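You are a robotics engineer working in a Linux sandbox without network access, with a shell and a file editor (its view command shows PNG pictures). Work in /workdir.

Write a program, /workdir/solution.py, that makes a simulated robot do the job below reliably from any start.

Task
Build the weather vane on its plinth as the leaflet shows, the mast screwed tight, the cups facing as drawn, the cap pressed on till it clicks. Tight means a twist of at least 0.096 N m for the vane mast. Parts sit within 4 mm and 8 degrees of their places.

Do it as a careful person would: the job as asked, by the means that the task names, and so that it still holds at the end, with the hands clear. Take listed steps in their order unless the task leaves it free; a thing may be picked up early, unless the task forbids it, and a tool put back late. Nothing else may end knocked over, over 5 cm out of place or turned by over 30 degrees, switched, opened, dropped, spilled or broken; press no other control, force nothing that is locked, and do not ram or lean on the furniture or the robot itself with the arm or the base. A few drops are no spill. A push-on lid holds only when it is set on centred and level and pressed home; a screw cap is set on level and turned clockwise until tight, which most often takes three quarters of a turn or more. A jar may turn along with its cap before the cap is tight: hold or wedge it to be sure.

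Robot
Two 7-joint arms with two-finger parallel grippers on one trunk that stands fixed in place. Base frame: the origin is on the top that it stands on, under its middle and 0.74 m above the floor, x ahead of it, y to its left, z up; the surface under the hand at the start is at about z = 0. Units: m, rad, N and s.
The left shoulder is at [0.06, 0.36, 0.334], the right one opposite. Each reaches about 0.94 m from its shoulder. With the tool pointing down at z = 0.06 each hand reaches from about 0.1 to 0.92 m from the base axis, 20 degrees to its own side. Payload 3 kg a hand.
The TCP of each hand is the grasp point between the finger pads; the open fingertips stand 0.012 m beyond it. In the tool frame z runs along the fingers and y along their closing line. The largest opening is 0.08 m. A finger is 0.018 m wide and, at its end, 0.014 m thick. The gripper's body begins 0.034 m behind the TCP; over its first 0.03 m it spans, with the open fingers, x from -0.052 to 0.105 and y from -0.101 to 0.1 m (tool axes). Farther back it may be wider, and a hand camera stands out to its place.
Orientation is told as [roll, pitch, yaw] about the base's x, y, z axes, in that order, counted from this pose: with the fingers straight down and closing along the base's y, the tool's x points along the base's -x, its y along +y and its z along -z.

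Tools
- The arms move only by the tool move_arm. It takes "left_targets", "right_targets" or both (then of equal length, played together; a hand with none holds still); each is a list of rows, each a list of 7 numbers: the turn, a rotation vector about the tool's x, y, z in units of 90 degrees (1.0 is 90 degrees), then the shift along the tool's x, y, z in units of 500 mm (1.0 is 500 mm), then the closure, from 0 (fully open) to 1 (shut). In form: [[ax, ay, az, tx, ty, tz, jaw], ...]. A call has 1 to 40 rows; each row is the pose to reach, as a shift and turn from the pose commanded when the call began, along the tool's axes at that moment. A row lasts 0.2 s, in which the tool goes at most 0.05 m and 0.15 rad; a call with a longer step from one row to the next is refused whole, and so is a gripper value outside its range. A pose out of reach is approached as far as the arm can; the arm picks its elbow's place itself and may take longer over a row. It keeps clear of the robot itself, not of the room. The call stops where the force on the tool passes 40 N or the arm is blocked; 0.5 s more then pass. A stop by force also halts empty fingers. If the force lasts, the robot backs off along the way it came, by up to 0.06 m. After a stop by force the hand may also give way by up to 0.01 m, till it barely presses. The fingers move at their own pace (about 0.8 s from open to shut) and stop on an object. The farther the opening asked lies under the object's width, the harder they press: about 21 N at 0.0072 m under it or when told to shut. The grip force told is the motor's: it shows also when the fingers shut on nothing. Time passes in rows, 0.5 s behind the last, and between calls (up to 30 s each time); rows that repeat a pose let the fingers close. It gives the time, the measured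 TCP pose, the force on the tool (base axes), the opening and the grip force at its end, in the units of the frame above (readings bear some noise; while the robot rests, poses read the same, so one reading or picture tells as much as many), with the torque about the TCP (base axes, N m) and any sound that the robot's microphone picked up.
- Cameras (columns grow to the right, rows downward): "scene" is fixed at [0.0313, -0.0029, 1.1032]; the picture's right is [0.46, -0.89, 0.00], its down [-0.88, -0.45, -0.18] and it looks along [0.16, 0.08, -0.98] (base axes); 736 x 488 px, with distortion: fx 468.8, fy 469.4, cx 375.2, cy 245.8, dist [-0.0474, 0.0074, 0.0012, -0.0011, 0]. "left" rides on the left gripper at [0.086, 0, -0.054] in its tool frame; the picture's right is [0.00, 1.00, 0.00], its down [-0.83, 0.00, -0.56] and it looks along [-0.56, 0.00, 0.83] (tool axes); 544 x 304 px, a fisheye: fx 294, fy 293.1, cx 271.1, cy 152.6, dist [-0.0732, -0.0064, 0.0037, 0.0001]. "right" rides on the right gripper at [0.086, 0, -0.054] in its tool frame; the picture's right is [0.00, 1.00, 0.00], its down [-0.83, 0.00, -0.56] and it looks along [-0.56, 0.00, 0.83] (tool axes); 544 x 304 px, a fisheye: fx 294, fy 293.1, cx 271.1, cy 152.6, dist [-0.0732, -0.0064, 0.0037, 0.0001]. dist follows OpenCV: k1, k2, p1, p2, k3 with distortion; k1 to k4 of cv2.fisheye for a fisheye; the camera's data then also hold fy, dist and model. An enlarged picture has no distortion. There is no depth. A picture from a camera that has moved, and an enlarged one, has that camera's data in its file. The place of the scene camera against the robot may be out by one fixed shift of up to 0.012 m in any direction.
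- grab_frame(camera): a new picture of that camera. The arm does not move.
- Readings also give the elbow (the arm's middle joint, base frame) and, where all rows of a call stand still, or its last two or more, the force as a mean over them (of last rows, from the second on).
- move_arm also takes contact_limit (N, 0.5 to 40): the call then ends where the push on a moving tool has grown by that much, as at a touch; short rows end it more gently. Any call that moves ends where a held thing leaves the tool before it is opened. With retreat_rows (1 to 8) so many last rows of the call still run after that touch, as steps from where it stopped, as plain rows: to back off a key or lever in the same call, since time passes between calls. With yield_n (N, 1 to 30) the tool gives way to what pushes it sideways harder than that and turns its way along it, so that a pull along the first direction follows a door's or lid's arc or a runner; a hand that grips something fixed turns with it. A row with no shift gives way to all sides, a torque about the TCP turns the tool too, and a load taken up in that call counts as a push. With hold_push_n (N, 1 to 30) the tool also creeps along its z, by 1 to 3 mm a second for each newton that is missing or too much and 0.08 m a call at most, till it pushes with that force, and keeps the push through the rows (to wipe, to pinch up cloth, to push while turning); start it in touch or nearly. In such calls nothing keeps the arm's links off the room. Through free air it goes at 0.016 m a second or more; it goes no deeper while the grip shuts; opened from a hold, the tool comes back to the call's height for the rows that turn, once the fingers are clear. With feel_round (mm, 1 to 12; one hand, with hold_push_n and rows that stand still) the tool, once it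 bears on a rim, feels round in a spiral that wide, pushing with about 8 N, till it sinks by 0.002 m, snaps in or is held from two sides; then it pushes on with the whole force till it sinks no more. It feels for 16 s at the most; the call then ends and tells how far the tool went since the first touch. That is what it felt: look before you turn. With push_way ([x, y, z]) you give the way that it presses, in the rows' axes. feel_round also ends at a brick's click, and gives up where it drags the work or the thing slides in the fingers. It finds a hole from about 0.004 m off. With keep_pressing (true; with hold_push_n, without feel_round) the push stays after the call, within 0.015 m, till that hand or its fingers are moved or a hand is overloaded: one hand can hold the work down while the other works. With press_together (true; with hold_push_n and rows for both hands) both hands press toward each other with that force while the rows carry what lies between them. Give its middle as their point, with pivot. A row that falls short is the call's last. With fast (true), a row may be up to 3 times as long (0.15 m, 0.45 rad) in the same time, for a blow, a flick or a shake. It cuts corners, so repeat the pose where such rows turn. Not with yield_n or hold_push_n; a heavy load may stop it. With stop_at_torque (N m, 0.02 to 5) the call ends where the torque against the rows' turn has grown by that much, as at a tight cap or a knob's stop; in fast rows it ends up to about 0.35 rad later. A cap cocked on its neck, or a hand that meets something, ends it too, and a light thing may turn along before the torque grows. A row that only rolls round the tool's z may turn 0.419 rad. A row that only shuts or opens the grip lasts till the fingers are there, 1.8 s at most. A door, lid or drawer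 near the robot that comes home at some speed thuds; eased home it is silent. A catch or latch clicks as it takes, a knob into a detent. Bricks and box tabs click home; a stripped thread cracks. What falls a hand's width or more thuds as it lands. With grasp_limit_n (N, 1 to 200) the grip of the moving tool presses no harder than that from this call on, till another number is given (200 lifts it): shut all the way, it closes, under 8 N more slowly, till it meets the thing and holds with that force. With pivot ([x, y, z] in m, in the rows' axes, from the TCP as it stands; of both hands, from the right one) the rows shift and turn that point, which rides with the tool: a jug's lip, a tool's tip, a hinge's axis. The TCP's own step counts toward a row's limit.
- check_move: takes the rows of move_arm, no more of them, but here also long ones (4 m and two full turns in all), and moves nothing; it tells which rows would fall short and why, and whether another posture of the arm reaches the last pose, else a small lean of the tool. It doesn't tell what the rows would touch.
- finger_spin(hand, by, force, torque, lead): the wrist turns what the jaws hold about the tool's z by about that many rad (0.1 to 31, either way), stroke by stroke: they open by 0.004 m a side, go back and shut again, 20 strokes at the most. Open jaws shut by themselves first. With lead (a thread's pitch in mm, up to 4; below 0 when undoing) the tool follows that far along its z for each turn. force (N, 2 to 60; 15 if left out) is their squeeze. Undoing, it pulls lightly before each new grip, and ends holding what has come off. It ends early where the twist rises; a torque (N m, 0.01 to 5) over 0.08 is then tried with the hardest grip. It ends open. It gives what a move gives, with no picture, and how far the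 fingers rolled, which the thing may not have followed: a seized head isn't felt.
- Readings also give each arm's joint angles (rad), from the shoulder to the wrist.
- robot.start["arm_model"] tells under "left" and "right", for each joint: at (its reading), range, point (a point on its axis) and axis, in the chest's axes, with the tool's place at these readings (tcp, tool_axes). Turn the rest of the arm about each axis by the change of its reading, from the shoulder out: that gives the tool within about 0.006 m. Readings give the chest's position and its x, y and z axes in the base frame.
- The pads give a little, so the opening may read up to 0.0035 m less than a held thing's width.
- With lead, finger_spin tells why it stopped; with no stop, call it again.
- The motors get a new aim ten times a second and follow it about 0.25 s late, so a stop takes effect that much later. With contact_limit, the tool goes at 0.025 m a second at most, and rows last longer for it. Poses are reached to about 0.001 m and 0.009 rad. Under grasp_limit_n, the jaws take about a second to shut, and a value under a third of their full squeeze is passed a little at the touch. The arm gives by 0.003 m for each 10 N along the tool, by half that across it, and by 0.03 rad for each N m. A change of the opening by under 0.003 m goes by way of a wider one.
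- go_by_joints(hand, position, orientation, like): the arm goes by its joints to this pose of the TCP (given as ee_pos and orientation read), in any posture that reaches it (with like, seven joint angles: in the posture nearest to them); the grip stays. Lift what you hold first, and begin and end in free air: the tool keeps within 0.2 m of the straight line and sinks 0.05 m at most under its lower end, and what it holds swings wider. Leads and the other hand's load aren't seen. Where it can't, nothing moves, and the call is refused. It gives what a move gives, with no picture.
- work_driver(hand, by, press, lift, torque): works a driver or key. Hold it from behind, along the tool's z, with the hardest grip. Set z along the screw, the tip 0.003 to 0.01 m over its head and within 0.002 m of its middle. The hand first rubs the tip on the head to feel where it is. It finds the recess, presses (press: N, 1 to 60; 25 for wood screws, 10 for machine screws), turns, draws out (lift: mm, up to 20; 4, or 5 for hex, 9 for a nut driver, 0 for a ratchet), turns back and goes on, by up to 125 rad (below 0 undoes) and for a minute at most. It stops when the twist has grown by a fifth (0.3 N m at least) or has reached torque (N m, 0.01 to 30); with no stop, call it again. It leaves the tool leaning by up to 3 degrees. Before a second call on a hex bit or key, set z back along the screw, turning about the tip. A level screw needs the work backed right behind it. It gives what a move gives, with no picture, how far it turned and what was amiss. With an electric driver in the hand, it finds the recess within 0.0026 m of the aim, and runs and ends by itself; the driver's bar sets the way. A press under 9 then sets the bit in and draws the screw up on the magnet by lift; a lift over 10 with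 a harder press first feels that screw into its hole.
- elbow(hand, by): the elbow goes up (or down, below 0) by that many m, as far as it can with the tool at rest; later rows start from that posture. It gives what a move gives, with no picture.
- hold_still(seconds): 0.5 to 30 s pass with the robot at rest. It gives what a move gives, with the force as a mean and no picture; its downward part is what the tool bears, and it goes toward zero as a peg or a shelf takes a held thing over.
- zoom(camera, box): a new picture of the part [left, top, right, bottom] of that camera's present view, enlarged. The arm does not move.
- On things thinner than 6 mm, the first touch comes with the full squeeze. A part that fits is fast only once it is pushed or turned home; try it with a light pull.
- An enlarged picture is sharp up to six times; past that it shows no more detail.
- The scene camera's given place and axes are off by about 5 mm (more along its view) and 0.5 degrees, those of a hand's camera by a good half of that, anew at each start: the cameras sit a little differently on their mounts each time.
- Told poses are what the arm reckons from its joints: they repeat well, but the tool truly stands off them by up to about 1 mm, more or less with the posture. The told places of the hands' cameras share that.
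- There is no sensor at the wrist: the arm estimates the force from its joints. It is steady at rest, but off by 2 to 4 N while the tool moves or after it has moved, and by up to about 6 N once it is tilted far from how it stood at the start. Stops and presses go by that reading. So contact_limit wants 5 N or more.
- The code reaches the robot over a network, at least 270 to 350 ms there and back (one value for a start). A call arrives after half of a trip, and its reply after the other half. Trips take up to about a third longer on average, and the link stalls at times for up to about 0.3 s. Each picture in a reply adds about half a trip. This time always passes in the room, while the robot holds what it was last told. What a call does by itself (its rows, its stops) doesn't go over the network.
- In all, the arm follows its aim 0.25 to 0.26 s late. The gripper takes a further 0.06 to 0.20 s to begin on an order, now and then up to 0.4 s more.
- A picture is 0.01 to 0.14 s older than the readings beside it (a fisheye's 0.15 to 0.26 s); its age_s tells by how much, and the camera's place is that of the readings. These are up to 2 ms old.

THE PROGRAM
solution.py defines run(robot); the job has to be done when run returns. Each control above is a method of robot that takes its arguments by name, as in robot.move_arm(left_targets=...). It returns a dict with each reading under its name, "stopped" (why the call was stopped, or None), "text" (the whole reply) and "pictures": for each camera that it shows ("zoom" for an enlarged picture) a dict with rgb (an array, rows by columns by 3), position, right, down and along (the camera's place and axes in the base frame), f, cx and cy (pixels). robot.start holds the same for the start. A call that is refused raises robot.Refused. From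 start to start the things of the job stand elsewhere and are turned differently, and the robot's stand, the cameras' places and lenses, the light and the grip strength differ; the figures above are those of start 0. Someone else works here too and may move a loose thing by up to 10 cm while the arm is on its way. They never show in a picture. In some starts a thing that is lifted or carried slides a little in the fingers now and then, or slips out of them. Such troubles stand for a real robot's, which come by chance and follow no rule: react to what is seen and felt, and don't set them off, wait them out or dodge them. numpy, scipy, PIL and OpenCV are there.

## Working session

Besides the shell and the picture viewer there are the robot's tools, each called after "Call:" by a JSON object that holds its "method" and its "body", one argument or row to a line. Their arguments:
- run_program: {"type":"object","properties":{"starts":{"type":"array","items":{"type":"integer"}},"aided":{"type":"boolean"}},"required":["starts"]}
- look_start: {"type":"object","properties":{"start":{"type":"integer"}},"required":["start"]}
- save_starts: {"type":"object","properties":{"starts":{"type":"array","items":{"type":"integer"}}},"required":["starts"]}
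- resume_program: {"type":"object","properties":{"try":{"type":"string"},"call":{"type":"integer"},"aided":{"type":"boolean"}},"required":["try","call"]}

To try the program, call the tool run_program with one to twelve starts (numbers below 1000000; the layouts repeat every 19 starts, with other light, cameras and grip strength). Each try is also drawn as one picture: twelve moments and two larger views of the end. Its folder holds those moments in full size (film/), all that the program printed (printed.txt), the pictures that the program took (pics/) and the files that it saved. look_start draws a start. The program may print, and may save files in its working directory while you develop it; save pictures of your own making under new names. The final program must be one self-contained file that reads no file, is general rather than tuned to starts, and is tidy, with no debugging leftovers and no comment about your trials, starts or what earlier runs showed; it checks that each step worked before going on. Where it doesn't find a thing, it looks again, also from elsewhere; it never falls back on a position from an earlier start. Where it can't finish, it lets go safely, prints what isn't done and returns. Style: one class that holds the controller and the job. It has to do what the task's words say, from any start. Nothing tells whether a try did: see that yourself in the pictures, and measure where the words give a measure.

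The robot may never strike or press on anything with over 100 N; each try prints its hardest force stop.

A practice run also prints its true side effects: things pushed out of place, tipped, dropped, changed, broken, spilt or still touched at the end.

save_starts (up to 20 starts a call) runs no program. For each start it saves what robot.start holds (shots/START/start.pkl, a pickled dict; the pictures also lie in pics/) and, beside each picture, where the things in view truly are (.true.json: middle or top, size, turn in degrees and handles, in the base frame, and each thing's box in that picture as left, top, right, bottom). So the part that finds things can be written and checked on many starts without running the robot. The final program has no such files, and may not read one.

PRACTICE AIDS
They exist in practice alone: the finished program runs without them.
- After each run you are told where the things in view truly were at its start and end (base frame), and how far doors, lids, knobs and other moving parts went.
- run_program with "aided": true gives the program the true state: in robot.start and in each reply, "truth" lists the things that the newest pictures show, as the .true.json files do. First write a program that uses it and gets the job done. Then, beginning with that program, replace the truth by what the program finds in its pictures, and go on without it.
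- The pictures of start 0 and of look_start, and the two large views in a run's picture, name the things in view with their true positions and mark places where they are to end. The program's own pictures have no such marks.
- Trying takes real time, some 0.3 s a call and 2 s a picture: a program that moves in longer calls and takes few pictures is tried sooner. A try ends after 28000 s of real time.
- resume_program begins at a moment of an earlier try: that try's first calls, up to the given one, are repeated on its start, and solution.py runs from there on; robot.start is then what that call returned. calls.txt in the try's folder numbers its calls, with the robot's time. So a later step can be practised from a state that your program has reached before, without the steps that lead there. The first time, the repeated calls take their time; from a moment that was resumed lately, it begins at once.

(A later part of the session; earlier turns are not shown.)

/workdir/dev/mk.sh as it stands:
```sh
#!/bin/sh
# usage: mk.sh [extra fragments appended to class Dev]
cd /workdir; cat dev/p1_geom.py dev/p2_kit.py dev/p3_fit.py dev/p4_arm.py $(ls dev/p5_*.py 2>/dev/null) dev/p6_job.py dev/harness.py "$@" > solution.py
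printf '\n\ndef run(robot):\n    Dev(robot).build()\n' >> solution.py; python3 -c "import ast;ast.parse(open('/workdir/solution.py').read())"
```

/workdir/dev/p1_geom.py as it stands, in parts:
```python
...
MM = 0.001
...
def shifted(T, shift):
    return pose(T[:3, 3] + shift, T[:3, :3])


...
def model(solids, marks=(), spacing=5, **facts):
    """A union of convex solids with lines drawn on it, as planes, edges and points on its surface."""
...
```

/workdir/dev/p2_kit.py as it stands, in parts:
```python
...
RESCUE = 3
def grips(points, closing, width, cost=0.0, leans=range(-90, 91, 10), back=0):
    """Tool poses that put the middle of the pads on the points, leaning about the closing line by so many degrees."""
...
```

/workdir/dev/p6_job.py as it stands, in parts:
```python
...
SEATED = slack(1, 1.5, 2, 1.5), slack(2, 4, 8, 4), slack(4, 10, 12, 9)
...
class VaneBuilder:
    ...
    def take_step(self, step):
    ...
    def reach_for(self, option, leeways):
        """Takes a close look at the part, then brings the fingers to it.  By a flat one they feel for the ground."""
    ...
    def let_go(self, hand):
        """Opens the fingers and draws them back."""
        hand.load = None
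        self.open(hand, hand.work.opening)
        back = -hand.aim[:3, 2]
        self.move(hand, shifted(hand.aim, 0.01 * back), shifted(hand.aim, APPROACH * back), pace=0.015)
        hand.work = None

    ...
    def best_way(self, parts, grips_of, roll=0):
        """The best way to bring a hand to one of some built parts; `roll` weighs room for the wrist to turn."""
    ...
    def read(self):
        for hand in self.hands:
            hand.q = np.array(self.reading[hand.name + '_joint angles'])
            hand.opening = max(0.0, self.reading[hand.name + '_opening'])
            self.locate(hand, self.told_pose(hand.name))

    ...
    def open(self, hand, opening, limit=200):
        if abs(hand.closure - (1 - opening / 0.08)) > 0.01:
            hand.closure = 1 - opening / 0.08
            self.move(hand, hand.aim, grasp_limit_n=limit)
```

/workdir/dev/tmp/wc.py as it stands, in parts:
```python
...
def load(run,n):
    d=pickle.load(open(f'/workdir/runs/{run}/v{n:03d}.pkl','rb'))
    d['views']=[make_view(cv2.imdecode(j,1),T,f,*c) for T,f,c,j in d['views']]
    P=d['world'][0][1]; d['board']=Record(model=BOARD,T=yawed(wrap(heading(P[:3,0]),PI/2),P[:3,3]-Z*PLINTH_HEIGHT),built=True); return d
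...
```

```bash
cd /workdir && cat dev/e3.py dev/e4.py dev/e5.py dev/e6.py | cut -c1-260; cat runs/006_start14/printed.txt | cut -c1-260 | tail -30; ls runs | head -40
```

```text
def run(robot):
    x=Y(robot); R=rpy(0,0,0); r='right'
    x.to('left',[0.33,0.27,0.2],rpy(0,-0.6,-1.57))
    x.to(r,[0.47,-0.14,0.26],R)
    x.go(r,[0.47,-0.14,0.195],jaw=0.6,step=0.02)
    x.go(r,jaw=1,tag='grip')
    x.by(r,[0,0,0.08],step=0.02)
    x.to(r,[0.305,-0.005,0.275],rpy(0,0,1.5))
    x.go(r,[0.305,-0.005,0.236],step=0.01)
    x.peek('left',[0.305,-0.005,0.06],0.03,'m1','mast','plinth')
    x.peek('right',[0.305,-0.005,0.06],0.03,'m1r')
    x.by(r,[0,0,-0.012],contact_limit=5,step=0.002,tag='touch')
    x.peek('left',[0.305,-0.005,0.06],0.03,'m2','mast')
    x.go(r,hold=10,hold_push_n=6,feel_round=3,tag='feel')
    x.peek('left',[0.305,-0.005,0.06],0.03,'m3','mast')
    for i in range(3):
        x.go(r,R=rpy(0,0,1.5-1.3*(i+1)),hold_push_n=4,rstep=0.2,stop_at_torque=0.3,tag='turn')
        x.peek('left',[0.305,-0.005,0.06],0.03,f'm4{i}','mast')
    for i in range(3):
        x.last=robot.finger_spin(hand=r,by=12,force=15,torque=0.13,lead=1); x.show(r,'spin'); x.extra()
        x.peek('left',[0.305,-0.005,0.06],0.03,f'm5{i}','mast')
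def run(robot):
    x=Y(robot); r='right'; x.jaw[r]=1
    print(list(robot.start.keys()))
    x.cmd[r]=(np.array([0.305,-0.005,0.224]),rpy(0,0,1.5))
    def roll(a,n=None,**kw):
        n=n or int(np.ceil(abs(a)/0.41))
        x.last=robot.move_arm(right_targets=[[0,0,a*i/n/(np.pi/2),0,0,kw.get('dz',0)*i/n/0.5,x.jaw[r]] for i in range(1,n+1)],**{k:v for k,v in kw.items() if k!='dz'})
        x.show(r,'roll %.2f'%a); x.extra(); x.truth('mast'); print('  q',x.last['right_joint angles'])
    def jaw(v):
        x.jaw[r]=v; x.last=robot.move_arm(right_targets=[[0,0,0,0,0,0,v]]); x.show(r,'jaw')
    roll(2.3,hold_push_n=4)
    for i in range(2):
        jaw(0.8); roll(-2.9); jaw(1); roll(2.9,stop_at_torque=0.06,hold_push_n=4)
    x.peek('left',[0.305,-0.005,0.06],0.03,'m4','mast')
    jaw(0.8); roll(-2.3)
    for i in range(2):
        x.last=robot.finger_spin(hand=r,by=14,force=15,torque=0.13,lead=1); x.show(r,'spin'); x.extra()
        x.peek('left',[0.305,-0.005,0.06],0.03,f'm5{i}','mast')
def run(robot):
    x=Y(robot); t0=time.time()
    yc=[t for t in robot.start['truth'] if t['name']=='vane mast'][0]['centre'][1]+0.14
    P=np.array([0.305,yc-0.005,0.044])
    def station(h):
        sg=1 if h=='left' else -1; R=rpy(0,0.3,0)
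        x.to(h,np.array([0.24,sg*0.24,0.44])-R@CAMP,R)
    def box(h,b,name):
        r=robot.zoom(camera=h,box=b); x.keep(r['pictures']['zoom'],name)
    for h in('left','right'): station(h)
    for h in('left','right'):
        x.frame(h,h+'_ov')
        for i,u in enumerate((40,162,284)): box(h,[u,10,u+220,230],f'{h}_ov{i}')
        p,R=x.pose(h)
        for i,sg in enumerate((-1,1)): x.zoom(h,p+R@[0,sg*0.045,0],0.02,f'{h}_f80_{i}')
        x.go(h,jaw=0.75); x.zoom(h,p,0.03,f'{h}_f20'); x.go(h,jaw=0)
    x.zoom('right',[0.56,yc-0.15,0.05],0.06,'leaf')
    for h,views in (('right',[(0,0.5,0),(0,0,-0.6),(0,0,1.2),(0,0.1,2.4),(0,0.1,3.6),(0,0,0.5)]),('left',[(0,0.5,0),(0,0,0.6),(0,0,-1.2),(0,0.2,-2.0),(0,0.1,2.3),(0,0,-0.5)])):
        o='left' if h=='right' else 'right'; sg=1 if o=='left' else -1
        x.to(o,[0.40,sg*0.42,0.33],rpy(0,0,0))
        for i,v in enumerate(views):
            R=rpy(*v); p=x.view(P,0.26,R); q,e=x.arm[h].ik(p,R)
            if e[0]>1e-3: print('skip',v); continue
            x.to(h,p,R); x.zoom(h,P,0.08,f'{h}_pl{i}')
    print('real',time.time()-t0)
def run(robot):
    x=Y(robot); h='right'; rng=np.random.default_rng(1); out=[]
    x.show=lambda *a,**k:None
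    x.to('left',[0.35,0.4,0.35],rpy(0,0,0))
    # body probe
    for P,R in(([0.245,0.2,0.2],rpy(0,0,1.57)),):
        x.to(h,P,R); 
    x.to('left',[0.15,0.72-0.1,0.45],rpy(0,0,1.2))
    for y in(0.3,0.415):
        p0,Ra=x.cmd[h]; d=Ra.T@(np.array([0.245,y,0.12])-p0)
        print(y,robot.check_move(right_targets=[[0,0,0,*(d/0.5),0]])['text'])
    R=rpy(0,0,0.5); base=np.array([0.33,-0.05,0.25]); x.to(h,base,R)
    def path(pts,hold=0):
        p0,Ra=x.cmd[h]
        rows=[[0.,0.,0.,*[float(v) for v in Ra.T@(p-p0)/0.5],0.] for p in pts]
        x.last=robot.move_arm(right_targets=rows+rows[-1:]*hold); x.cmd[h]=(pts[-1],Ra)
    def spiral(p,amp,n,per,dz):
        return [p+amp*(1-i/n)*np.array([np.cos(6.283*i/per),np.sin(6.283*i/per),0])+[0,0,dz*(1-i/n)] for i in range(n+1)]
    modes={'direct':lambda p:[p],'updown':lambda p:[p+[0,0,.006],p+[0,0,.006],p+[0,0,.003],p],
      'corner':lambda p:[p+[.003,.003,.006],p+[.003,.003,.006],p+[.001,.001,.003],p],
      'sp4':lambda p:spiral(p,.002,8,4,.004),'sp4l':lambda p:spiral(p,.002,16,4,.004),'sp2':lambda p:[p+.003*(1-i/10)*(-1)**i*np.array([.7,.7,.7]) for i in range(11)]}
    for name,m in modes.items():
        E=[];E2=[];t=x.last['clock']
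        for k in range(7):
            p=base+rng.normal(0,.0006,3)*[1,1,0.3]; path(m(p)); a,A=x.pose(h); E.append(np.r_[(a-p)*1e3,Rot.from_matrix(A@R.T).as_rotvec()*1e3])
            if k>3:
                path([p-[0,0,.001],p-[0,0,.002],p-[0,0,.003]]); b,_=x.pose(h); E2.append((b-a)*1e3); path([p])
        E=np.array(E); print(name,'mean',E.mean(0).round(2),'sd',E.std(0).round(2),'down',np.round(E2,1).tolist(),'t',round((x.last['clock']-t)/7,1))
   T {'name': 'vane mast', 'centre': [0.305, -0.005, 0.143], 'size': [0.02, 0.02, 0.192], 'yaw': -135.0, 'tilt': 0, 'foot_top_z': [0.047, 0.24]}
  q [0.941, -0.175, 0.026, 2.585, 0.012, 0.735, -1.152]
jaw t 27.6 r [0.3053, -0.005, 0.2213] [0.004, -0.002, 2.101] F [-1.5, 0.1, 0.4] M [-0.07, -0.01, 0.01] op 0.0054 25.9 
roll 2.90 t 28.9 r [0.3052, -0.005, 0.2213] [0.002, 0.0, 1.88] F [-0.3, -0.2, -0.3] M [-0.28, -0.03, 0.02] op 0.0054 25.8 stopped in row 2 (right hand): the torque grew by the amount asked; the commanded pose is now the measured one
    > stopped in row 2 (right hand): the torque grew by the amount asked; the commanded pose is now the measured one
   T {'name': 'vane mast', 'centre': [0.305, -0.005, 0.143], 'size': [0.02, 0.02, 0.192], 'yaw': -148.0, 'tilt': 0, 'foot_top_z': [0.047, 0.24]}
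  q [0.911, -0.175, 0.056, 2.587, 0.017, 0.731, -0.927]
jaw t 30.2 r [0.3052, -0.005, 0.2213] [0.002, 0.0, 1.88] F [-0.2, 0.4, -0.6] M [-0.26, -0.03, 0.0] op 0.0163 0.1 
roll -2.90 t 33.4 r [0.3053, -0.0047, 0.2213] [0.0, 0.002, -1.503] F [-0.9, 1.0, 0.9] M [-0.19, -0.02, 0.15] op 0.0163 0.0 
   T {'name': 'vane mast', 'centre': [0.305, -0.005, 0.143], 'size': [0.02, 0.02, 0.192], 'yaw': -148.0, 'tilt': 0, 'foot_top_z': [0.047, 0.24]}
  q [1.705, -0.236, -0.754, 2.583, -0.236, 0.745, -3.639]
jaw t 35.1 r [0.3053, -0.0049, 0.2214] [-0.002, 0.002, -1.506] F [-1.3, 0.5, 0.8] M [-0.12, 0.05, 0.12] op 0.0054 26.1 
roll 2.90 t 38.6 r [0.3054, -0.0052, 0.2209] [0.002, 0.0, 1.873] F [0.2, -0.5, 1.4] M [0.05, 0.04, 0.14] op 0.0054 26.0 stopped in row 8 (right hand): the torque grew by the amount asked; the commanded pose is now the measured one
    > stopped in row 8 (right hand): the torque grew by the amount asked; the commanded pose is now the measured one
   T {'name': 'vane mast', 'centre': [0.305, -0.005, 0.143], 'size': [0.02, 0.02, 0.192], 'yaw': 47.0, 'tilt': 0, 'foot_top_z': [0.047, 0.239]}
  q [1.281, -0.183, -0.321, 2.587, -0.084, 0.733, -0.843]
   T {'name': 'vane mast', 'centre': [0.305, -0.005, 0.143], 'size': [0.02, 0.02, 0.192], 'yaw': 47.0, 'tilt': 0, 'foot_top_z': [0.047, 0.239]}
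jaw t 40.7 r [0.3053, -0.0051, 0.2209] [0.001, 0.002, 1.874] F [0.7, -1.3, 0.6] M [0.08, 0.09, 0.2] op 0.0163 0.0 
roll -2.30 t 42.8 r [0.3051, -0.005, 0.2212] [0.0, -0.003, -2.098] F [-1.3, 0.2, 0.0] M [0.03, -0.03, 0.07] op 0.0163 0.0 
   T {'name': 'vane mast', 'centre': [0.305, -0.005, 0.143], 'size': [0.02, 0.02, 0.192], 'yaw': 47.0, 'tilt': 0, 'foot_top_z': [0.047, 0.239]}
  q [1.515, -0.204, -0.559, 2.583, -0.161, 0.74, -3.101]
spin t 84.2 r [0.3054, -0.0055, 0.2181] [0.001, -0.004, -0.403] F [0.0, -0.6, 1.4] M [0.05, 0.14, -0.02] op 0.0126 0.1 
    > fingers rolled: 13.998
    > strokes: 5
   T {'name': 'vane mast', 'centre': [0.305, -0.005, 0.141], 'size': [0.02, 0.02, 0.192], 'yaw': -33.0, 'tilt': 0, 'foot_top_z': [0.044, 0.237]}
spin t 131.6 r [0.3061, -0.0049, 0.2164] [0.0, 0.004, 0.744] F [0.0, -0.1, -0.3] M [0.01, 0.12, -0.11] op 0.0122 0.1 the twist at the wrist rose to the torque asked for
    > fingers rolled: 7.575
    > strokes: 5
    > stopped: the twist at the wrist rose to the torque asked for
   T {'name': 'vane mast', 'centre': [0.305, -0.005, 0.14], 'size': [0.02, 0.02, 0.192], 'yaw': 14.0, 'tilt': 0, 'foot_top_z': [0.044, 0.236]}
002_start3
003_start14
004_start14
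005_start14
006_start14
007_start0
007_start1
007_start12
007_start15
007_start4
007_start5
008_start14
008_start15
009_start11
009_start16
009_start3
009_start9
010_start3
010_start9
011_start10
011_start3
011_start7
012_start10
012_start3
012_start7
013_start0
013_start1
013_start13
013_start4
013_start5
013_start7
014_start0
015_start2
015_start3
015_start8
015_start9
016_start10
016_start11
016_start12
016_start14
```

```bash
cd /workdir && ls runs | tail -n +40 | tr '\n' ' '; echo; grep -l "stop_at_torque\|torque=" runs/*/solution.py | tr '\n' ' '; echo; for r in 018 019 021; do ls -d runs/${r}_* 2>/dev/null; done; cat dev/inj.py | cut -c1-220 | head -60
```

```text
016_start14 016_start15 016_start16 017_start25 017_start30 017_start31 017_start33 017_start34 017_start35 017_start36 017_start37 018_start22 018_start27 018_start29 018_start44 019_start0 019_start1 019_start2 020_start100 020_start101 020_start102 020_start103 020_start104 020_start105 022_start0 023_start104 024_start106 024_start107 024_start108 024_start109 024_start110 024_start111 024_start112 024_start113 026_start114 026_start115 026_start116 026_start117 026_start118 026_start119 027_start116 
runs/005_start14/solution.py runs/006_start14/solution.py runs/009_start11/solution.py runs/009_start16/solution.py runs/009_start3/solution.py runs/009_start9/solution.py runs/010_start3/solution.py runs/010_start9/solution.py runs/011_start10/solution.py runs/011_start3/solution.py runs/011_start7/solution.py runs/012_start10/solution.py runs/012_start3/solution.py runs/012_start7/solution.py runs/013_start0/solution.py runs/013_start1/solution.py runs/013_start13/solution.py runs/013_start4/solution.py runs/013_start5/solution.py runs/013_start7/solution.py 
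runs/018_start22
runs/018_start27
runs/018_start29
runs/018_start44
runs/019_start0
runs/019_start1
runs/019_start2
    # ---- drop injection (practice only)
    P={'mast':0.0,'tile':0.35,'bead':0.35,'shaft':0.15,'fin':0.6,'head':0.6,'spacer':0.35,'cross':0.15,'cup':0.4,'cap':0.5}
    def deliver(s,hand,due):
        part=hand.load
        if not hasattr(s,'irnd'): s.irnd=np.random.default_rng(int(abs(s.robot.start['left_ee_pos'][0])*1e4)+SEED)
        if due and not part.spot and not getattr(part,'rolled',False):
            part.rolled=True
            if s.irnd.random()<s.P[part.name]:
                s.inspect(hand,part,HELD); o=s.plan_held(hand,part.seat)
                if o:
                    s.make_room(o); route=s.route(hand,o.start_q,4)
                    if route:
                        way=np.vstack([hand.q,route]); f=s.irnd.uniform(0.1,1)*len(route); k=int(f)
                        q=way[k]+(f-k)*(way[k+1]-way[k])
                        s.follow(hand,[*route[:k],q],forward(hand.arm,q[None])[0][0])
                        s.note('## INJECT drop',part.colour,part.name,(part.T[:3,3]/MM).round())
                        s.open(hand,hand.opening+0.012); s.open(hand,0)
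        super().deliver(hand,due)
    def take_step(s,step):
        try: super().take_step(step)
        except (RuntimeError,s.robot.Refused) as e:
            s.note('## STEP FAILED',step[0].name,e)
            if step[0].name not in('tile','fin','head','cup') or any(h.load for h in s.hands): raise
            lost=[p for p in step if not p.built]; s.parts=[p for p in s.parts if not any(p is l for l in lost)]
            step[:]=[p for p in step if p.built] or step
SEED=0
```

```bash
cd /workdir && for r in 019_start0 019_start1 018_start22; do echo == $r; grep -n -A26 "fing " runs/$r/log.txt | head -44 | cut -c1-230 | grep -v " go_b \|option\|watcher"; done
```

```text
== 019_start0
== 019_start1
== 018_start22
126: 286.4     97 fing r [0.3059, -0.0052, 0.2203] [0.0, 0.009, -0.019] F [-2.4, 0.6, -1.6] op 0.0118 0.0 {'by': np.float64(26.632741228718345), 'force': 40, 'lead': 1.0}   fingers rolled: 17.279 strokes: 7
127: 340.6     98 fing r [0.3058, -0.0058, 0.2191] [0.003, -0.012, 2.14] F [-2.0, 2.6, -0.5] op 0.0122 0.1 {'by': np.float64(9.353741228718345), 'force': 40, 'lead': 1.0}   fingers rolled: 9.355 strokes: 6
128- 341.9     99 move r [0.3058, -0.0058, 0.2191] [0.003, -0.012, 2.14] F [-0.8, 2.5, -0.9] op 0.0241 0.0   
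129- 343.8     100 move r [0.3063, -0.0061, 0.2788] [0.003, -0.012, 2.14] F [-3.5, 1.9, -1.2] op 0.0241 0.1   
132- 350.0     102 move r [0.3064, -0.0061, 0.2791] [0.003, -0.012, 2.14] F [-3.4, 1.3, -1.0] op 0.0381 0.1   
134- 353.1 #016 M mast seat m0.95 [304.9  -5.1 140. ] y-0.5 t1.3 d0.5/1 | err [-0.1 -0.1  0. ] true y-51 t0
135- 356.4     105 move r [0.3074, -0.0065, 0.1176] [-0.004, -1.026, 2.613] F [-2.5, 1.4, -2.0] op 0.0381 0.1   
136- 358.3     106 move r [0.3076, -0.0066, 0.1176] [-0.002, -1.025, 2.609] F [-3.3, 1.8, -0.7] op 0.0189 24.4   
137- 364.6     107 move r [0.3055, -0.0079, 0.1177] [0.005, -1.024, 1.56] F [-6.7, 0.3, 1.2] op 0.0192 25.6   
138- 365.9     108 move r [0.3065, -0.0069, 0.1175] [0.005, -1.024, 1.56] F [-1.7, 2.0, -0.7] op 0.0381 0.1   
139- 372.2     109 move r [0.3076, -0.0066, 0.1171] [0.002, -1.023, 2.604] F [-4.7, 2.8, 0.4] op 0.0381 0.0   
140- 374.1     110 move r [0.3079, -0.0065, 0.1172] [0.001, -1.023, 2.611] F [-3.2, 4.5, -0.5] op 0.0192 25.2   
141- 380.4     111 move r [0.3058, -0.008, 0.1174] [0.005, -1.022, 1.566] F [-4.3, 0.0, 0.1] op 0.0192 25.2   
142- 382.6     112 move r [0.3057, -0.0081, 0.1173] [0.001, -1.025, 1.567] F [-0.9, 2.5, -1.8] op 0.0381 0.1   
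143- 384.5     113 move r [0.3059, -0.0586, 0.1491] [0.002, -1.023, 1.558] F [-1.8, 3.6, -2.2] op 0.0381 0.0   
146- 388.1 #017 M mast seat m0.96 [305.1  -5.4 139.1] y-0.5 t0.4 d0.4/0 off [-0.  -0.3 -0.1] | err [ 0.1 -0.4 -0.9] true y-59 t0
147- 388.1  M plinth fix m1.00 [305.   -5.8  36.5] y-0.6 t0.0 d1.5/1 
148- 388.1  == advance tile call 116 load [None, None] 
151- 399.4     118 move l [0.392, 0.1214, 0.2046] [-0.754, -0.403, -1.342] F [1.8, -1.9, -2.5] op 0.0363 0.0   
```

```bash
cd /workdir && for f in runs/0{13,14,15,16,17,18,19}_*/log.txt; do echo "$f $(grep 'M mast seat' $f | sed 's/.*true //' | tr '\n' ' ' | cut -c1-120)"; done
```

```text
runs/013_start0/log.txt y-90 t0 y-90 t0 y-69 t0 y-91 t0 
runs/013_start1/log.txt y-61 t0 y-61 t0 y-38 t0 y-61 t0 
runs/013_start13/log.txt y-61 t0 y-61 t0 y-140 t0 y100 t0 y100 t0 y-44 t0 y-62 t0 
runs/013_start4/log.txt y-60 t0 y-60 t0 y-42 t0 y-61 t0 
runs/013_start5/log.txt y-59 t0 y-59 t0 y-43 t0 y-60 t0 
runs/013_start7/log.txt y-60 t0 y-60 t0 y-40 t0 y-61 t0 
runs/014_*/log.txt 
runs/015_start2/log.txt y-60 t0 y-60 t0 y-49 t0 y-60 t0 
runs/015_start3/log.txt y-60 t0 y-60 t0 y-43 t0 y-60 t0 
runs/015_start8/log.txt y-60 t0 y-60 t0 y-47 t0 y-60 t0 
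runs/015_start9/log.txt y-89 t0 y-89 t0 y-78 t0 y-90 t0 
runs/016_start10/log.txt 
runs/016_start11/log.txt 
runs/016_start12/log.txt 
runs/016_start14/log.txt 
runs/016_start15/log.txt 
runs/016_start16/log.txt 
runs/017_start25/log.txt y-61 t0 y-61 t0 y-47 t0 y-61 t0 
runs/017_start30/log.txt y-59 t0 y-59 t0 y-45 t0 y-60 t0 
runs/017_start31/log.txt y-61 t0 y-61 t0 y-43 t0 y-61 t0 
runs/017_start33/log.txt y-60 t0 y-60 t0 y-51 t0 y-60 t0 
runs/017_start34/log.txt y-61 t0 y-61 t0 y-41 t0 y-61 t0 
runs/017_start35/log.txt y-120 t0 y-120 t0 y-109 t0 y-121 t0 
runs/017_start36/log.txt y-60 t0 y-60 t0 y-45 t0 y-60 t0 
runs/017_start37/log.txt y-61 t0 y-61 t0 y-42 t0 y-61 t0 
runs/018_start22/log.txt y-58 t0 y-58 t0 y-51 t0 y-59 t0 
runs/018_start27/log.txt y-90 t0 y-90 t0 y-72 t0 y-90 t0 
runs/018_start29/log.txt y-60 t0 y-60 t0 y-40 t0 y-60 t0 
runs/018_start44/log.txt y-60 t0 y-60 t0 y-47 t0 y-61 t0 
runs/019_start0/log.txt 
runs/019_start1/log.txt 
runs/019_start2/log.txt grep: runs/014_*/log.txt: No such file or directory
```

```bash
cd /workdir && for f in runs/0{13,15,17,18}_*/log.txt; do echo "== $f"; grep -E "M cap seat|heard: snap|heard:.*click" $f | tail -5 | sed -E 's/ +/ /g' | sed -E 's/F \[.*op [0-9.]+ [0-9.]+//' | cut -c1-150; done 2>/dev/null | head -120
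```

```text
== runs/013_start0/log.txt
1138.5 #127 M cap seat m0.82 [304.4 95.8 237.4] y-1.4 t0.4 d0.6/1 off [-0.3 0.6 1.1] | err [-0.6 0.8 -0.6] true y-92 t0
1147.0 #128 M cap seat m0.89 [304.4 95.2 238.4] y-1.4 t0.8 d1.2/1 | err [-0.6 0.2 0.4] true y-92 t0
1154.9 544 move l [0.3053, 0.0948, 0.2583] [0.004, -0.016, 3.116]  {'contact_limit': 12} heard: snap stopped in row 13 (left hand): the force on the t
1159.3 #129 M cap seat m0.86 [304.8 95.4 237.2] y-1.5 t1.0 d1.3/0 | err [-0.2 0.4 0.2] true y-92 t0
== runs/013_start1/log.txt
== runs/013_start13/log.txt
1477.7 #162 M cap seat m0.94 [304.1 -6. 237.6] y0.5 t0.1 d1.2/0 off [-0.2 -0.7 0. ] | err [-0.9 -1. -0.4] true y-92 t0
1484.0 #163 M cap seat m0.93 [305. -5.2 238.4] y0.5 t1.1 d1.5/1 | err [-0. -0.2 0.4] true y-92 t0
1491.9 685 move r [0.3058, -0.0042, 0.2585] [0.0, -0.014, -2.608]  {'contact_limit': 12} heard: snap stopped in row 14 (right hand): the force on the 
1496.3 #164 M cap seat m0.91 [305.2 -5.1 237.4] y0.6 t1.5 d1.0/0 | err [ 0.2 -0.1 0.4] true y-92 t0
== runs/013_start4/log.txt
1402.9 #167 M cap seat m0.71 [305.6 -4.3 237.5] y0.2 t1.3 d1.0/1 off [-0.1 -0.1 0.1] | err [ 0.6 -0.3 -0.5] true y-29 t0
1406.8 #168 M cap seat m0.91 [305.6 -4.1 237.8] y-0.0 t1.3 d0.4/0 | err [ 0.6 -0.1 -0.2] true y-29 t0
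1414.9 700 move r [0.3065, -0.0045, 0.2581] [-0.002, -0.021, 1.571]  {'contact_limit': 12} heard: snap stopped in row 14 (right hand): the force on th
1419.1 #169 M cap seat m0.85 [305.7 -4.6 236.7] y0.0 t1.4 d1.2/0 | err [ 0.7 0.4 -0.3] true y-29 t0
== runs/013_start5/log.txt
1189.1 #134 M cap seat m0.79 [305.3 -4.4 237.5] y0.0 t1.0 d1.0/2 off [-0.8 0. 0.1] | err [ 0.3 0.6 -0.5] true y118 t0
1193.5 #135 M cap seat m0.88 [305.3 -4.6 237.6] y-0.1 t1.1 d0.2/0 | err [ 0.3 0.4 -0.4] true y118 t0
1201.1 562 move r [0.3051, -0.0048, 0.2596] [-0.005, -0.019, 0.525]  {'contact_limit': 12} heard: snap stopped in row 11 (right hand): the force on th
1205.5 #136 M cap seat m0.89 [305.4 -4.6 237.5] y-0.0 t1.3 d0.1/0 | err [ 0.4 0.4 -0.5] true y118 t0
== runs/013_start7/log.txt
== runs/015_start2/log.txt
== runs/015_start3/log.txt
== runs/015_start8/log.txt
== runs/015_start9/log.txt
== runs/017_start25/log.txt
== runs/017_start30/log.txt
1028.8 #130 M cap seat m0.67 [306.4 -4.5 236.9] y-0.2 t1.7 d1.5/2 off [-0.3 -0.1 -0.5] | err [ 1.4 0.5 -1.1] true y-31 t0
1032.8 #131 M cap seat m0.87 [305.9 -4.7 237.3] y-0.2 t1.4 d0.7/0 | err [ 0.9 0.3 -0.7] true y-31 t0
1040.2 561 move r [0.3055, -0.0046, 0.2581] [-0.002, -0.025, 0.523]  {'contact_limit': 14} heard: snap stopped in row 12 (right hand): the force on th
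1050.4 #132 M cap seat m0.83 [305.8 -4.7 236.3] y-0.3 t2.1 d1.1/1 | err [ 0.8 0.3 -0.7] true y-32 t0
== runs/017_start31/log.txt
== runs/017_start33/log.txt
1082.2 #124 M cap seat m0.74 [305.1 -4.7 237.3] y-1.2 t1.9 d0.5/2 off [-0.1 -0.2 0.6] | err [ 0.1 0.3 -0.7] true y119 t0
1086.0 #125 M cap seat m0.94 [305.2 -4.6 237.8] y-1.4 t1.8 d0.5/0 | err [ 0.2 0.4 -0.2] true y119 t0
1094.2 559 move l [0.3064, -0.0047, 0.2582] [0.0, -0.033, -2.646]  {'contact_limit': 14} heard: snap stopped in row 14 (left hand): the force on the t
1104.6 #126 M cap seat m0.90 [304.8 -5.3 236.8] y-1.6 t1.9 d1.2/0 | err [-0.2 -0.3 -0.2] true y118 t0
== runs/017_start34/log.txt
1012.9 #128 M cap seat m0.83 [305.3 -5. 237.9] y-0.9 t1.8 d0.1/2 off [-0.1 -0.3 0.9] | err [ 0.3 -0. -0.1] true y153 t0
1016.7 #129 M cap seat m0.95 [305.3 -4.7 238.1] y-1.1 t1.6 d0.4/0 | err [0.3 0.3 0.1] true y153 t0
1024.8 552 move l [0.3062, -0.005, 0.2582] [0.005, -0.026, -2.636]  {'contact_limit': 14} heard: snap stopped in row 14 (left hand): the force on the 
1035.1 #130 M cap seat m0.94 [305. -5.1 237. ] y-1.4 t1.5 d1.2/0 | err [-0. -0.1 -0. ] true y152 t0
== runs/017_start35/log.txt
1191.9 #143 M cap seat m0.81 [305.4 95.3 237.5] y-0.0 t1.2 d0.6/1 off [ 0.3 -0.2 0.4] | err [ 0.4 0.3 -0.5] true y-121 t0
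1196.1 #144 M cap seat m0.92 [305.2 95.6 237.4] y-0.1 t1.2 d0.4/0 | err [ 0.2 0.6 -0.6] true y-121 t0
1204.6 627 move l [0.3051, 0.0954, 0.2578] [0.004, -0.021, -1.051]  {'contact_limit': 14} heard: snap stopped in row 14 (left hand): the force on the 
1214.9 #145 M cap seat m0.87 [305.3 95.5 236.8] y-0.3 t1.2 d0.6/0 | err [ 0.3 0.5 -0.2] true y-121 t0
== runs/017_start36/log.txt
1044.9 #132 M cap seat m0.80 [305.3 -3.6 237.4] y-0.5 t1.0 d0.6/1 off [0.3 0.1 0.4] | err [ 0.3 0.4 -0.6] true y-89 t0
1048.9 #133 M cap seat m0.91 [305.3 -4.1 237.4] y-0.5 t1.1 d0.5/0 | err [ 0.3 -0.1 -0.6] true y-89 t0
1056.5 564 move r [0.3049, -0.004, 0.2581] [0.0, -0.012, 0.518]  {'contact_limit': 14} heard: snap stopped in row 13 (right hand): the force on the to
1066.6 #134 M cap seat m0.90 [305. -3.8 236.6] y-0.4 t1.4 d0.9/0 | err [-0. 0.2 -0.4] true y-89 t0
== runs/017_start37/log.txt
 999.1 #133 M cap seat m0.83 [304.7 -4.8 238. ] y-0.4 t1.3 d1.3/1 off [-1. -0.3 0.7] | err [-0.3 0.2 0. ] true y-81 t0
1019.8 #135 M cap seat m0.92 [305.6 -4.3 238.1] y-0.5 t1.5 d1.0/1 | err [0.6 0.7 0.1] true y-81 t0
1027.8 538 move l [0.3055, -0.0047, 0.2583] [0.002, -0.03, -0.529]  {'contact_limit': 14} heard: snap stopped in row 14 (left hand): the force on the 
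1037.9 #136 M cap seat m0.88 [305.8 -4.6 237. ] y-0.3 t1.5 d1.1/0 | err [0.8 0.4 0. ] true y-81 t0
== runs/018_start22/log.txt
== runs/018_start27/log.txt
== runs/018_start29/log.txt
== runs/018_start44/log.txt
1078.4 #127 M cap seat m0.73 [306.2 -4.7 237. ] y-0.4 t0.2 d2.0/0 off [-0.5 -0.7 -0.9] | err [ 1.2 0.3 -1. ] true y-87 t0
1082.3 #128 M cap seat m0.92 [306. -4.7 237. ] y-0.1 t1.0 d0.3/1 | err [ 1. 0.3 -1. ] true y-87 t0
1090.2 529 move r [0.3068, -0.0034, 0.2583] [-0.001, 0.012, 0.522]  {'contact_limit': 14} heard: snap stopped in row 14 (right hand): the force on the
1100.7 #129 M cap seat m0.93 [305.6 -4.5 236.5] y-0.1 t1.0 d0.7/2 | err [ 0.6 0.5 -0.5] true y-87 t0
```

```bash
cd /workdir && cat > dev/tmp/captest.py <<'EOF'
    # ---- cap test (practice only)
    def capz(s,tag):
        r=s.robot.grab_frame(camera='scene')
        print(tag,[(t['centre'],t['tilt'],t.get('foot_top_z')) for t in r['truth'] if t['name'] in('spindle cap','vane mast')],flush=True)
    def build(s):
        for p in s.parts: p.handy=True
        s.take_step(s.steps[0]); 
        s.take_step(s.steps[-1])
        cap=s.parts[-1]; s.capz('after press_home')
        option=s.best_way([cap],lambda part: grips([(0,0,33)],Y,0,leans=[0])); hand=option.hand
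        s.reach_for(option,SEATED); s.open(hand,0); above=hand.aim
        s.move(hand,shifted(above,-Z*0.02),pace=MM,contact_limit=38)
        print('press 38',hand.T[2,3].round(4),[l for l in s.reading['text'].split('\n') if 'heard' in l])
        s.move(hand,above,pace=5*MM); s.let_go(hand); s.capz('after 38')
        option=s.best_way([cap],lambda part:[g for g in part.model.grips if g.cost<RESCUE]); hand=option.hand
        s.reach_for(option,SEATED); s.open(hand,0); z=hand.T[2,3]
        s.move(hand,shifted(hand.aim,Z*0.008),pace=0.5*MM,contact_limit=6)
        print('pull rise mm',((hand.T[2,3]-z)/MM).round(1),s.reading[hand.name+'_wrist_force'],s.reading['stopped'],hand.opening); s.capz('pulled')
        s.move(hand,shifted(hand.aim,Z*(z-hand.aim[2,3])),pace=MM); s.let_go(hand); s.capz('end')
    def press_home(s,cap):
        s.capz('before press'); s.pressing=True
        try: super().press_home(cap)
        finally: s.pressing=False
    pressing=False
    def move(s,hand,*a,**k):
        r=super().move(hand,*a,**k)
        if s.pressing and 'contact_limit' in k: print('  press',k['contact_limit'],hand.T[2,3].round(4),[l for l in s.reading['text'].split('\n') if 'heard' in l]); s.capz('   ')
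        return r
EOF
sh dev/mk.sh dev/tmp/captest.py
```

```text
(no output)
```

Call:
{"method": "run_program", "body": {
  "starts": [116,117,118,110],
  "aided": true
}}

```text
start 116: the program ran to its end; ended at 426 s after 167 calls; force stops 0; side effects: none; picture: runs/028_start116/film.png
truly, at the start (base frame, m): north tile middle [0.245, 0.315, 0.044], turned 0.0 degrees; east tile middle [0.245, 0.215, 0.044], turned 0.0 degrees; south tile middle [0.245, 0.365, 0.044], turned 0.0 degrees; west tile middle [0.245, 0.265, 0.044], turned 0.0 degrees; bearing bead middle [0.47, 0.12, 0.026], turned -90.0 degrees; arrow shaft middle [0.455, 0.305, 0.029], turned -90.0 degrees; arrow head middle [0.36, 0.223, 0.041], turned -90.0 degrees; tail fin middle [0.36, 0.365, 0.044], turned -90.0 degrees; spacer tube middle [0.47, 0.055, 0.04], turned -90.0 degrees; rotor cross middle [0.405, -0.245, 0.03], turned -45.0 degrees; wind cup middle [0.216, -0.284, 0.047], turned 38.0 degrees; wind cup middle [0.201, 0.005, 0.047], turned 158.0 degrees; wind cup middle [0.28, 0.155, 0.047], turned -54.0 degrees; wind cup middle [0.232, -0.36, 0.047], turned 88.0 degrees; vane mast middle [0.47, -0.09, 0.115], turned -90.0 degrees; spindle cap middle [0.47, -0.015, 0.028], turned -90.0 degrees
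truly, at the end (base frame, m): north tile middle [0.245, 0.315, 0.044], turned 0.0 degrees; east tile middle [0.245, 0.215, 0.044], turned 0.0 degrees; south tile middle [0.245, 0.365, 0.044], turned 0.0 degrees; west tile middle [0.245, 0.265, 0.044], turned 0.0 degrees; bearing bead middle [0.47, 0.12, 0.026], turned -90.0 degrees; arrow shaft middle [0.455, 0.305, 0.029], turned -90.0 degrees; arrow head middle [0.36, 0.223, 0.041], turned -90.0 degrees; tail fin middle [0.36, 0.365, 0.044], turned -90.0 degrees; spacer tube middle [0.47, 0.055, 0.04], turned -90.0 degrees; rotor cross middle [0.405, -0.245, 0.03], turned -45.0 degrees; wind cup middle [0.216, -0.284, 0.047], turned 38.0 degrees; wind cup middle [0.201, 0.005, 0.047], turned 158.0 degrees; wind cup middle [0.289, 0.421, 0.047], turned -149.0 degrees; wind cup middle [0.232, -0.36, 0.047], turned 88.0 degrees; vane mast middle [0.305, 0.045, 0.14], turned -58.0 degrees; spindle cap middle [0.305, 0.045, 0.237], turned 31.0 degrees
before press [([0.305, 0.045, 0.14], 0, [0.044, 0.236]), ([0.304, 0.046, 0.238], 0, [0.229, 0.247])]
  press 14 0.2584 ['heard: snap']
    [([0.305, 0.045, 0.14], 0, [0.044, 0.236]), ([0.305, 0.045, 0.237], 0, [0.228, 0.246])]
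  press 25 0.2583 []
    [([0.305, 0.045, 0.14], 0, [0.044, 0.236]), ([0.305, 0.046, 0.237], 0, [0.228, 0.246])]
after press_home [([0.305, 0.045, 0.14], 0, [0.044, 0.236]), ([0.305, 0.045, 0.237], 0, [0.228, 0.246])]
press 38 0.2578 []
after 38 [([0.305, 0.045, 0.14], 0, [0.044, 0.236]), ([0.305, 0.045, 0.237], 0, [0.228, 0.246])]
pull rise mm 1.4 [0.7, 1.5, -3.6] stopped in row 9 (right hand): the force on the tool changed by as much as was asked; the commanded pose now lies on the row's line, as far along as the tool got 0.0165
pulled [([0.305, 0.045, 0.141], 0, [0.045, 0.237]), ([0.305, 0.046, 0.238], 0, [0.229, 0.247])]
end [([0.305, 0.045, 0.14], 0, [0.044, 0.236]), ([0.305, 0.045, 0.237], 0, [0.228, 0.246])]

start 117: the program ran to its end; ended at 401 s after 145 calls; force stops 0; side effects: none; picture: runs/028_start117/film.png
truly, at the start (base frame, m): north tile middle [0.245, 0.265, 0.044], turned 0.0 degrees; east tile middle [0.245, 0.165, 0.044], turned 0.0 degrees; south tile middle [0.245, 0.315, 0.044], turned 0.0 degrees; west tile middle [0.245, 0.215, 0.044], turned 0.0 degrees; bearing bead middle [0.47, 0.07, 0.026], turned -90.0 degrees; arrow shaft middle [0.455, 0.255, 0.029], turned -90.0 degrees; arrow head middle [0.36, 0.173, 0.041], turned -90.0 degrees; tail fin middle [0.36, 0.315, 0.044], turned -90.0 degrees; spacer tube middle [0.47, 0.005, 0.04], turned -90.0 degrees; rotor cross middle [0.405, -0.295, 0.03], turned -45.0 degrees; wind cup middle [0.426, -0.115, 0.047], turned 89.0 degrees; wind cup middle [0.417, 0.014, 0.047], turned -42.0 degrees; wind cup middle [0.206, -0.235, 0.047], turned -79.0 degrees; wind cup middle [0.217, -0.406, 0.047], turned 170.0 degrees; vane mast middle [0.47, -0.14, 0.115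], turned -90.0 degrees; spindle cap middle [0.47, -0.065, 0.028], turned -90.0 degrees
truly, at the end (base frame, m): north tile middle [0.245, 0.265, 0.044], turned 0.0 degrees; east tile middle [0.245, 0.165, 0.044], turned 0.0 degrees; south tile middle [0.245, 0.315, 0.044], turned 0.0 degrees; west tile middle [0.245, 0.215, 0.044], turned 0.0 degrees; bearing bead middle [0.47, 0.07, 0.026], turned -90.0 degrees; arrow shaft middle [0.455, 0.255, 0.029], turned -90.0 degrees; arrow head middle [0.36, 0.173, 0.041], turned -90.0 degrees; tail fin middle [0.36, 0.315, 0.044], turned -90.0 degrees; spacer tube middle [0.47, 0.005, 0.04], turned -90.0 degrees; rotor cross middle [0.405, -0.295, 0.03], turned -45.0 degrees; wind cup middle [0.426, -0.115, 0.047], turned 89.0 degrees; wind cup middle [0.417, 0.014, 0.047], turned -42.0 degrees; wind cup middle [0.206, -0.235, 0.047], turned -79.0 degrees; wind cup middle [0.217, -0.406, 0.047], turned 170.0 degrees; vane mast middle [0.305, -0.005, 0.14], turned -59.0 degrees; spindle cap middle [0.305, -0.005, 0.237], turned -61.0 degrees
before press [([0.305, -0.005, 0.14], 0, [0.044, 0.236]), ([0.305, -0.005, 0.238], 0, [0.229, 0.247])]
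  press 14 0.2584 ['heard: snap']
    [([0.305, -0.005, 0.14], 0, [0.044, 0.236]), ([0.305, -0.005, 0.237], 0, [0.228, 0.246])]
  press 25 0.2586 []
    [([0.305, -0.005, 0.14], 0, [0.044, 0.236]), ([0.305, -0.005, 0.237], 0, [0.228, 0.246])]
after press_home [([0.305, -0.005, 0.14], 0, [0.044, 0.236]), ([0.305, -0.005, 0.237], 0, [0.228, 0.246])]
press 38 0.2581 []
after 38 [([0.305, -0.005, 0.14], 0, [0.044, 0.236]), ([0.305, -0.005, 0.237], 0, [0.228, 0.246])]
pull rise mm 6.9 [0.0, 1.8, -4.7] None 0.0173
pulled [([0.305, -0.005, 0.147], 0, [0.051, 0.243]), ([0.305, -0.004, 0.244], 0, [0.235, 0.253])]
end [([0.305, -0.005, 0.14], 0, [0.044, 0.236]), ([0.305, -0.005, 0.237], 0, [0.228, 0.246])]

start 118: the program ran to its end; ended at 512 s after 185 calls; force stops 0; side effects: none; picture: runs/028_start118/film.png
truly, at the start (base frame, m): north tile middle [0.245, 0.265, 0.044], turned 0.0 degrees; east tile middle [0.245, 0.165, 0.044], turned 0.0 degrees; south tile middle [0.245, 0.315, 0.044], turned 0.0 degrees; west tile middle [0.245, 0.215, 0.044], turned 0.0 degrees; bearing bead middle [0.47, 0.07, 0.026], turned -90.0 degrees; arrow shaft middle [0.455, 0.255, 0.029], turned -90.0 degrees; arrow head middle [0.36, 0.173, 0.041], turned -90.0 degrees; tail fin middle [0.36, 0.315, 0.044], turned -90.0 degrees; spacer tube middle [0.47, 0.005, 0.04], turned -90.0 degrees; rotor cross middle [0.405, -0.295, 0.03], turned -45.0 degrees; wind cup middle [0.256, -0.263, 0.047], turned 61.0 degrees; wind cup middle [0.416, -0.069, 0.047], turned 64.0 degrees; wind cup middle [0.385, -0.148, 0.047], turned -138.0 degrees; wind cup middle [0.263, -0.334, 0.033], turned -7.0 degrees; vane mast middle [0.47, -0.14, 0.115], turned -90.0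 degrees; spindle cap middle [0.47, -0.065, 0.028], turned -90.0 degrees
truly, at the end (base frame, m): north tile middle [0.245, 0.265, 0.044], turned 0.0 degrees; east tile middle [0.245, 0.165, 0.044], turned 0.0 degrees; south tile middle [0.245, 0.315, 0.044], turned 0.0 degrees; west tile middle [0.245, 0.215, 0.044], turned 0.0 degrees; bearing bead middle [0.47, 0.07, 0.026], turned -90.0 degrees; arrow shaft middle [0.455, 0.255, 0.029], turned -90.0 degrees; arrow head middle [0.36, 0.173, 0.041], turned -90.0 degrees; tail fin middle [0.36, 0.315, 0.044], turned -90.0 degrees; spacer tube middle [0.47, 0.005, 0.04], turned -90.0 degrees; rotor cross middle [0.405, -0.295, 0.03], turned -45.0 degrees; wind cup middle [0.256, -0.263, 0.047], turned 61.0 degrees; wind cup middle [0.416, -0.069, 0.047], turned 64.0 degrees; wind cup middle [0.385, -0.148, 0.047], turned -138.0 degrees; wind cup middle [0.303, -0.314, 0.033], turned -1.0 degrees; vane mast middle [0.302, 0.0, 0.146], turned -62.0 degrees; spindle cap middle [0.296, 0.006, 0.243], turned -58.0 degrees
before press [([0.305, -0.005, 0.14], 0, [0.044, 0.236]), ([0.305, -0.005, 0.238], 0, [0.229, 0.247])]
  press 14 0.2582 ['heard: snap']
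    [([0.305, -0.005, 0.14], 0, [0.044, 0.236]), ([0.305, -0.005, 0.237], 0, [0.228, 0.246])]
  press 25 0.2582 []
    [([0.305, -0.005, 0.14], 0, [0.044, 0.236]), ([0.305, -0.005, 0.237], 0, [0.228, 0.246])]
after press_home [([0.305, -0.005, 0.14], 0, [0.044, 0.236]), ([0.305, -0.005, 0.237], 0, [0.228, 0.246])]
press 38 0.258 []
after 38 [([0.305, -0.005, 0.14], 0, [0.044, 0.236]), ([0.305, -0.005, 0.237], 0, [0.228, 0.246])]
pull rise mm 8.4 [1.0, 0.5, -4.6] None 0.017
pulled [([0.306, -0.005, 0.148], 1, [0.052, 0.244]), ([0.305, -0.005, 0.245], 1, [0.236, 0.254])]
end [([0.302, 0.0, 0.146], 4, [0.049, 0.243]), ([0.296, 0.006, 0.243], 4, [0.233, 0.253])]

start 110: the program ran to its end; ended at 528 s after 193 calls; force stops 0; side effects: none; picture: runs/028_start110/film.png
truly, at the start (base frame, m): north tile middle [0.245, 0.265, 0.044], turned 0.0 degrees; east tile middle [0.245, 0.165, 0.044], turned 0.0 degrees; south tile middle [0.245, 0.315, 0.044], turned 0.0 degrees; west tile middle [0.245, 0.215, 0.044], turned 0.0 degrees; bearing bead middle [0.47, 0.07, 0.026], turned -90.0 degrees; arrow shaft middle [0.455, 0.255, 0.029], turned -90.0 degrees; arrow head middle [0.36, 0.173, 0.041], turned -90.0 degrees; tail fin middle [0.36, 0.315, 0.044], turned -90.0 degrees; spacer tube middle [0.47, 0.005, 0.04], turned -90.0 degrees; rotor cross middle [0.405, -0.295, 0.03], turned -45.0 degrees; wind cup middle [0.317, -0.155, 0.047], turned -179.0 degrees; wind cup middle [0.383, -0.126, 0.047], turned 55.0 degrees; wind cup middle [0.204, -0.244, 0.047], turned -25.0 degrees; wind cup middle [0.196, -0.311, 0.047], turned 167.0 degrees; vane mast middle [0.47, -0.14, 0.115], turned -90.0 degrees; spindle cap middle [0.47, -0.065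, 0.028], turned -90.0 degrees
truly, at the end (base frame, m): north tile middle [0.245, 0.265, 0.044], turned 0.0 degrees; east tile middle [0.245, 0.165, 0.044], turned 0.0 degrees; south tile middle [0.245, 0.315, 0.044], turned 0.0 degrees; west tile middle [0.245, 0.215, 0.044], turned 0.0 degrees; bearing bead middle [0.47, 0.07, 0.026], turned -90.0 degrees; arrow shaft middle [0.455, 0.255, 0.029], turned -90.0 degrees; arrow head middle [0.36, 0.173, 0.041], turned -90.0 degrees; tail fin middle [0.36, 0.315, 0.044], turned -90.0 degrees; spacer tube middle [0.47, 0.005, 0.04], turned -90.0 degrees; rotor cross middle [0.405, -0.295, 0.03], turned -45.0 degrees; wind cup middle [0.317, -0.155, 0.047], turned -179.0 degrees; wind cup middle [0.383, -0.126, 0.047], turned 55.0 degrees; wind cup middle [0.404, -0.375, 0.047], turned -108.0 degrees; wind cup middle [0.196, -0.311, 0.047], turned 167.0 degrees; vane mast middle [0.305, -0.005, 0.14], turned -59.0 degrees; spindle cap middle [0.305, -0.005, 0.237], turned -121.0 degrees
before press [([0.305, -0.005, 0.14], 0, [0.044, 0.236]), ([0.305, -0.005, 0.238], 0, [0.229, 0.247])]
  press 14 0.2583 ['heard: snap']
    [([0.305, -0.005, 0.14], 0, [0.044, 0.236]), ([0.305, -0.005, 0.237], 0, [0.228, 0.246])]
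  press 25 0.2581 []
    [([0.305, -0.005, 0.14], 0, [0.044, 0.236]), ([0.305, -0.005, 0.237], 0, [0.228, 0.246])]
after press_home [([0.305, -0.005, 0.14], 0, [0.044, 0.236]), ([0.305, -0.005, 0.237], 0, [0.228, 0.246])]
press 38 0.2579 []
after 38 [([0.305, -0.005, 0.14], 0, [0.044, 0.236]), ([0.305, -0.005, 0.237], 0, [0.228, 0.246])]
pull rise mm 7.3 [0.4, -0.6, -4.0] None 0.017
pulled [([0.305, -0.005, 0.147], 0, [0.051, 0.243]), ([0.305, -0.005, 0.244], 0, [0.235, 0.253])]
end [([0.305, -0.005, 0.14], 0, [0.044, 0.236]), ([0.305, -0.005, 0.237], 0, [0.228, 0.246])]
```

```bash
cd /workdir && sed -n 748,766p dev/p6_job.py && cat dev/p1_geom.py dev/p2_kit.py dev/p3_fit.py dev/p4_arm.py dev/p5_find.py dev/p6_job.py > solution.py && cat >> solution.py <<'EOF'


class Test(VaneBuilder):
    capping=False
    def capz(s,tag):
        r=s.robot.grab_frame(camera='scene')
        print(tag,[(t['centre'],t['tilt'],t.get('foot_top_z')) for t in r['truth'] if t['name'] in('spindle cap','vane mast')],flush=True)
    def call(s,control,**k):
        r=super().call(control,**k)
        heard=[l for l in r['text'].split('\n') if 'heard' in l or 'snap' in l or 'click' in l]
        if heard or (s.capping and 'contact_limit' in k): print(r['clock'],control,k.get('contact_limit'),[h.load.name for h in s.hands if h.load],[round(h.T[2,3],4) for h in s.hands],heard)
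        return r
    def set_in(s,option):
        s.capping=option.part.name=='cap'
        super().set_in(option)
    def press_home(s,cap):
        s.capz('before press'); super().press_home(cap); s.capz('after press')
    def post(s):
        cap=s.parts[-1]; s.capz('built')
        option=s.best_way([cap],lambda part: grips([(0,0,33)],Y,0,leans=[0])); hand=option.hand
        s.reach_for(option,SEATED); s.open(hand,0); above=hand.aim
        s.move(hand,shifted(above,-Z*0.02),pace=MM,contact_limit=38)
        s.move(hand,above,pace=5*MM); s.let_go(hand); s.capz('after 38')
        option=s.best_way([cap],lambda part:[g for g in part.model.grips if g.cost<RESCUE]); hand=option.hand
        s.reach_for(option,SEATED); s.open(hand,0); z=hand.T[2,3]
        s.move(hand,shifted(hand.aim,Z*0.005),pace=0.5*MM,contact_limit=12)
        print('pull rise mm',((hand.T[2,3]-z)/MM).round(1),s.reading[hand.name+'_wrist_force']); s.capz('pulled')
        s.move(hand,shifted(hand.aim,Z*(z-hand.aim[2,3])),pace=MM); s.let_go(hand)


def run(robot):
    t=Test(robot); t.build(); t.post()
EOF
python3 -c "import ast;ast.parse(open('/workdir/solution.py').read())"
```

```text
    # ---------------------------------------------------------------------------------------------------- looking

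    def look(self, hand, centre, radius):
        """An enlarged picture of a ball of space from a hand's camera."""
        local = apply(inv(hand.T @ hand.mount), centre)
        lens, off_axis = hand.lens, angle(local, Z)
        size = np.array(lens['rgb'].shape[1::-1])
        pixel = lens['f'] * off_axis * (1 + lens['dist'][0] * off_axis ** 2) * unit(local[:2])
        half = np.clip(lens['f'] * radius / norm(local), 45, 150)
        middle = np.clip(pixel + (lens['cx'], lens['cy']), half, size - half)
        return self.zoom(hand, [*(middle - half), *(middle + half)])

    def zoom(self, hand, frame):
        """An enlarged picture.  The camera's pose in it is later, and so more settled, than the last reading."""
        picture = self.robot.zoom(camera=hand.name, box=[int(v) for v in frame])['pictures']['zoom']
        self.locate(hand, camera_pose(picture) @ inv(hand.told_mount))
        return make_view(picture['rgb'], hand.T @ hand.mount, picture['f'], picture['cx'], picture['cy'])

    def calibrate(self, hand):
```

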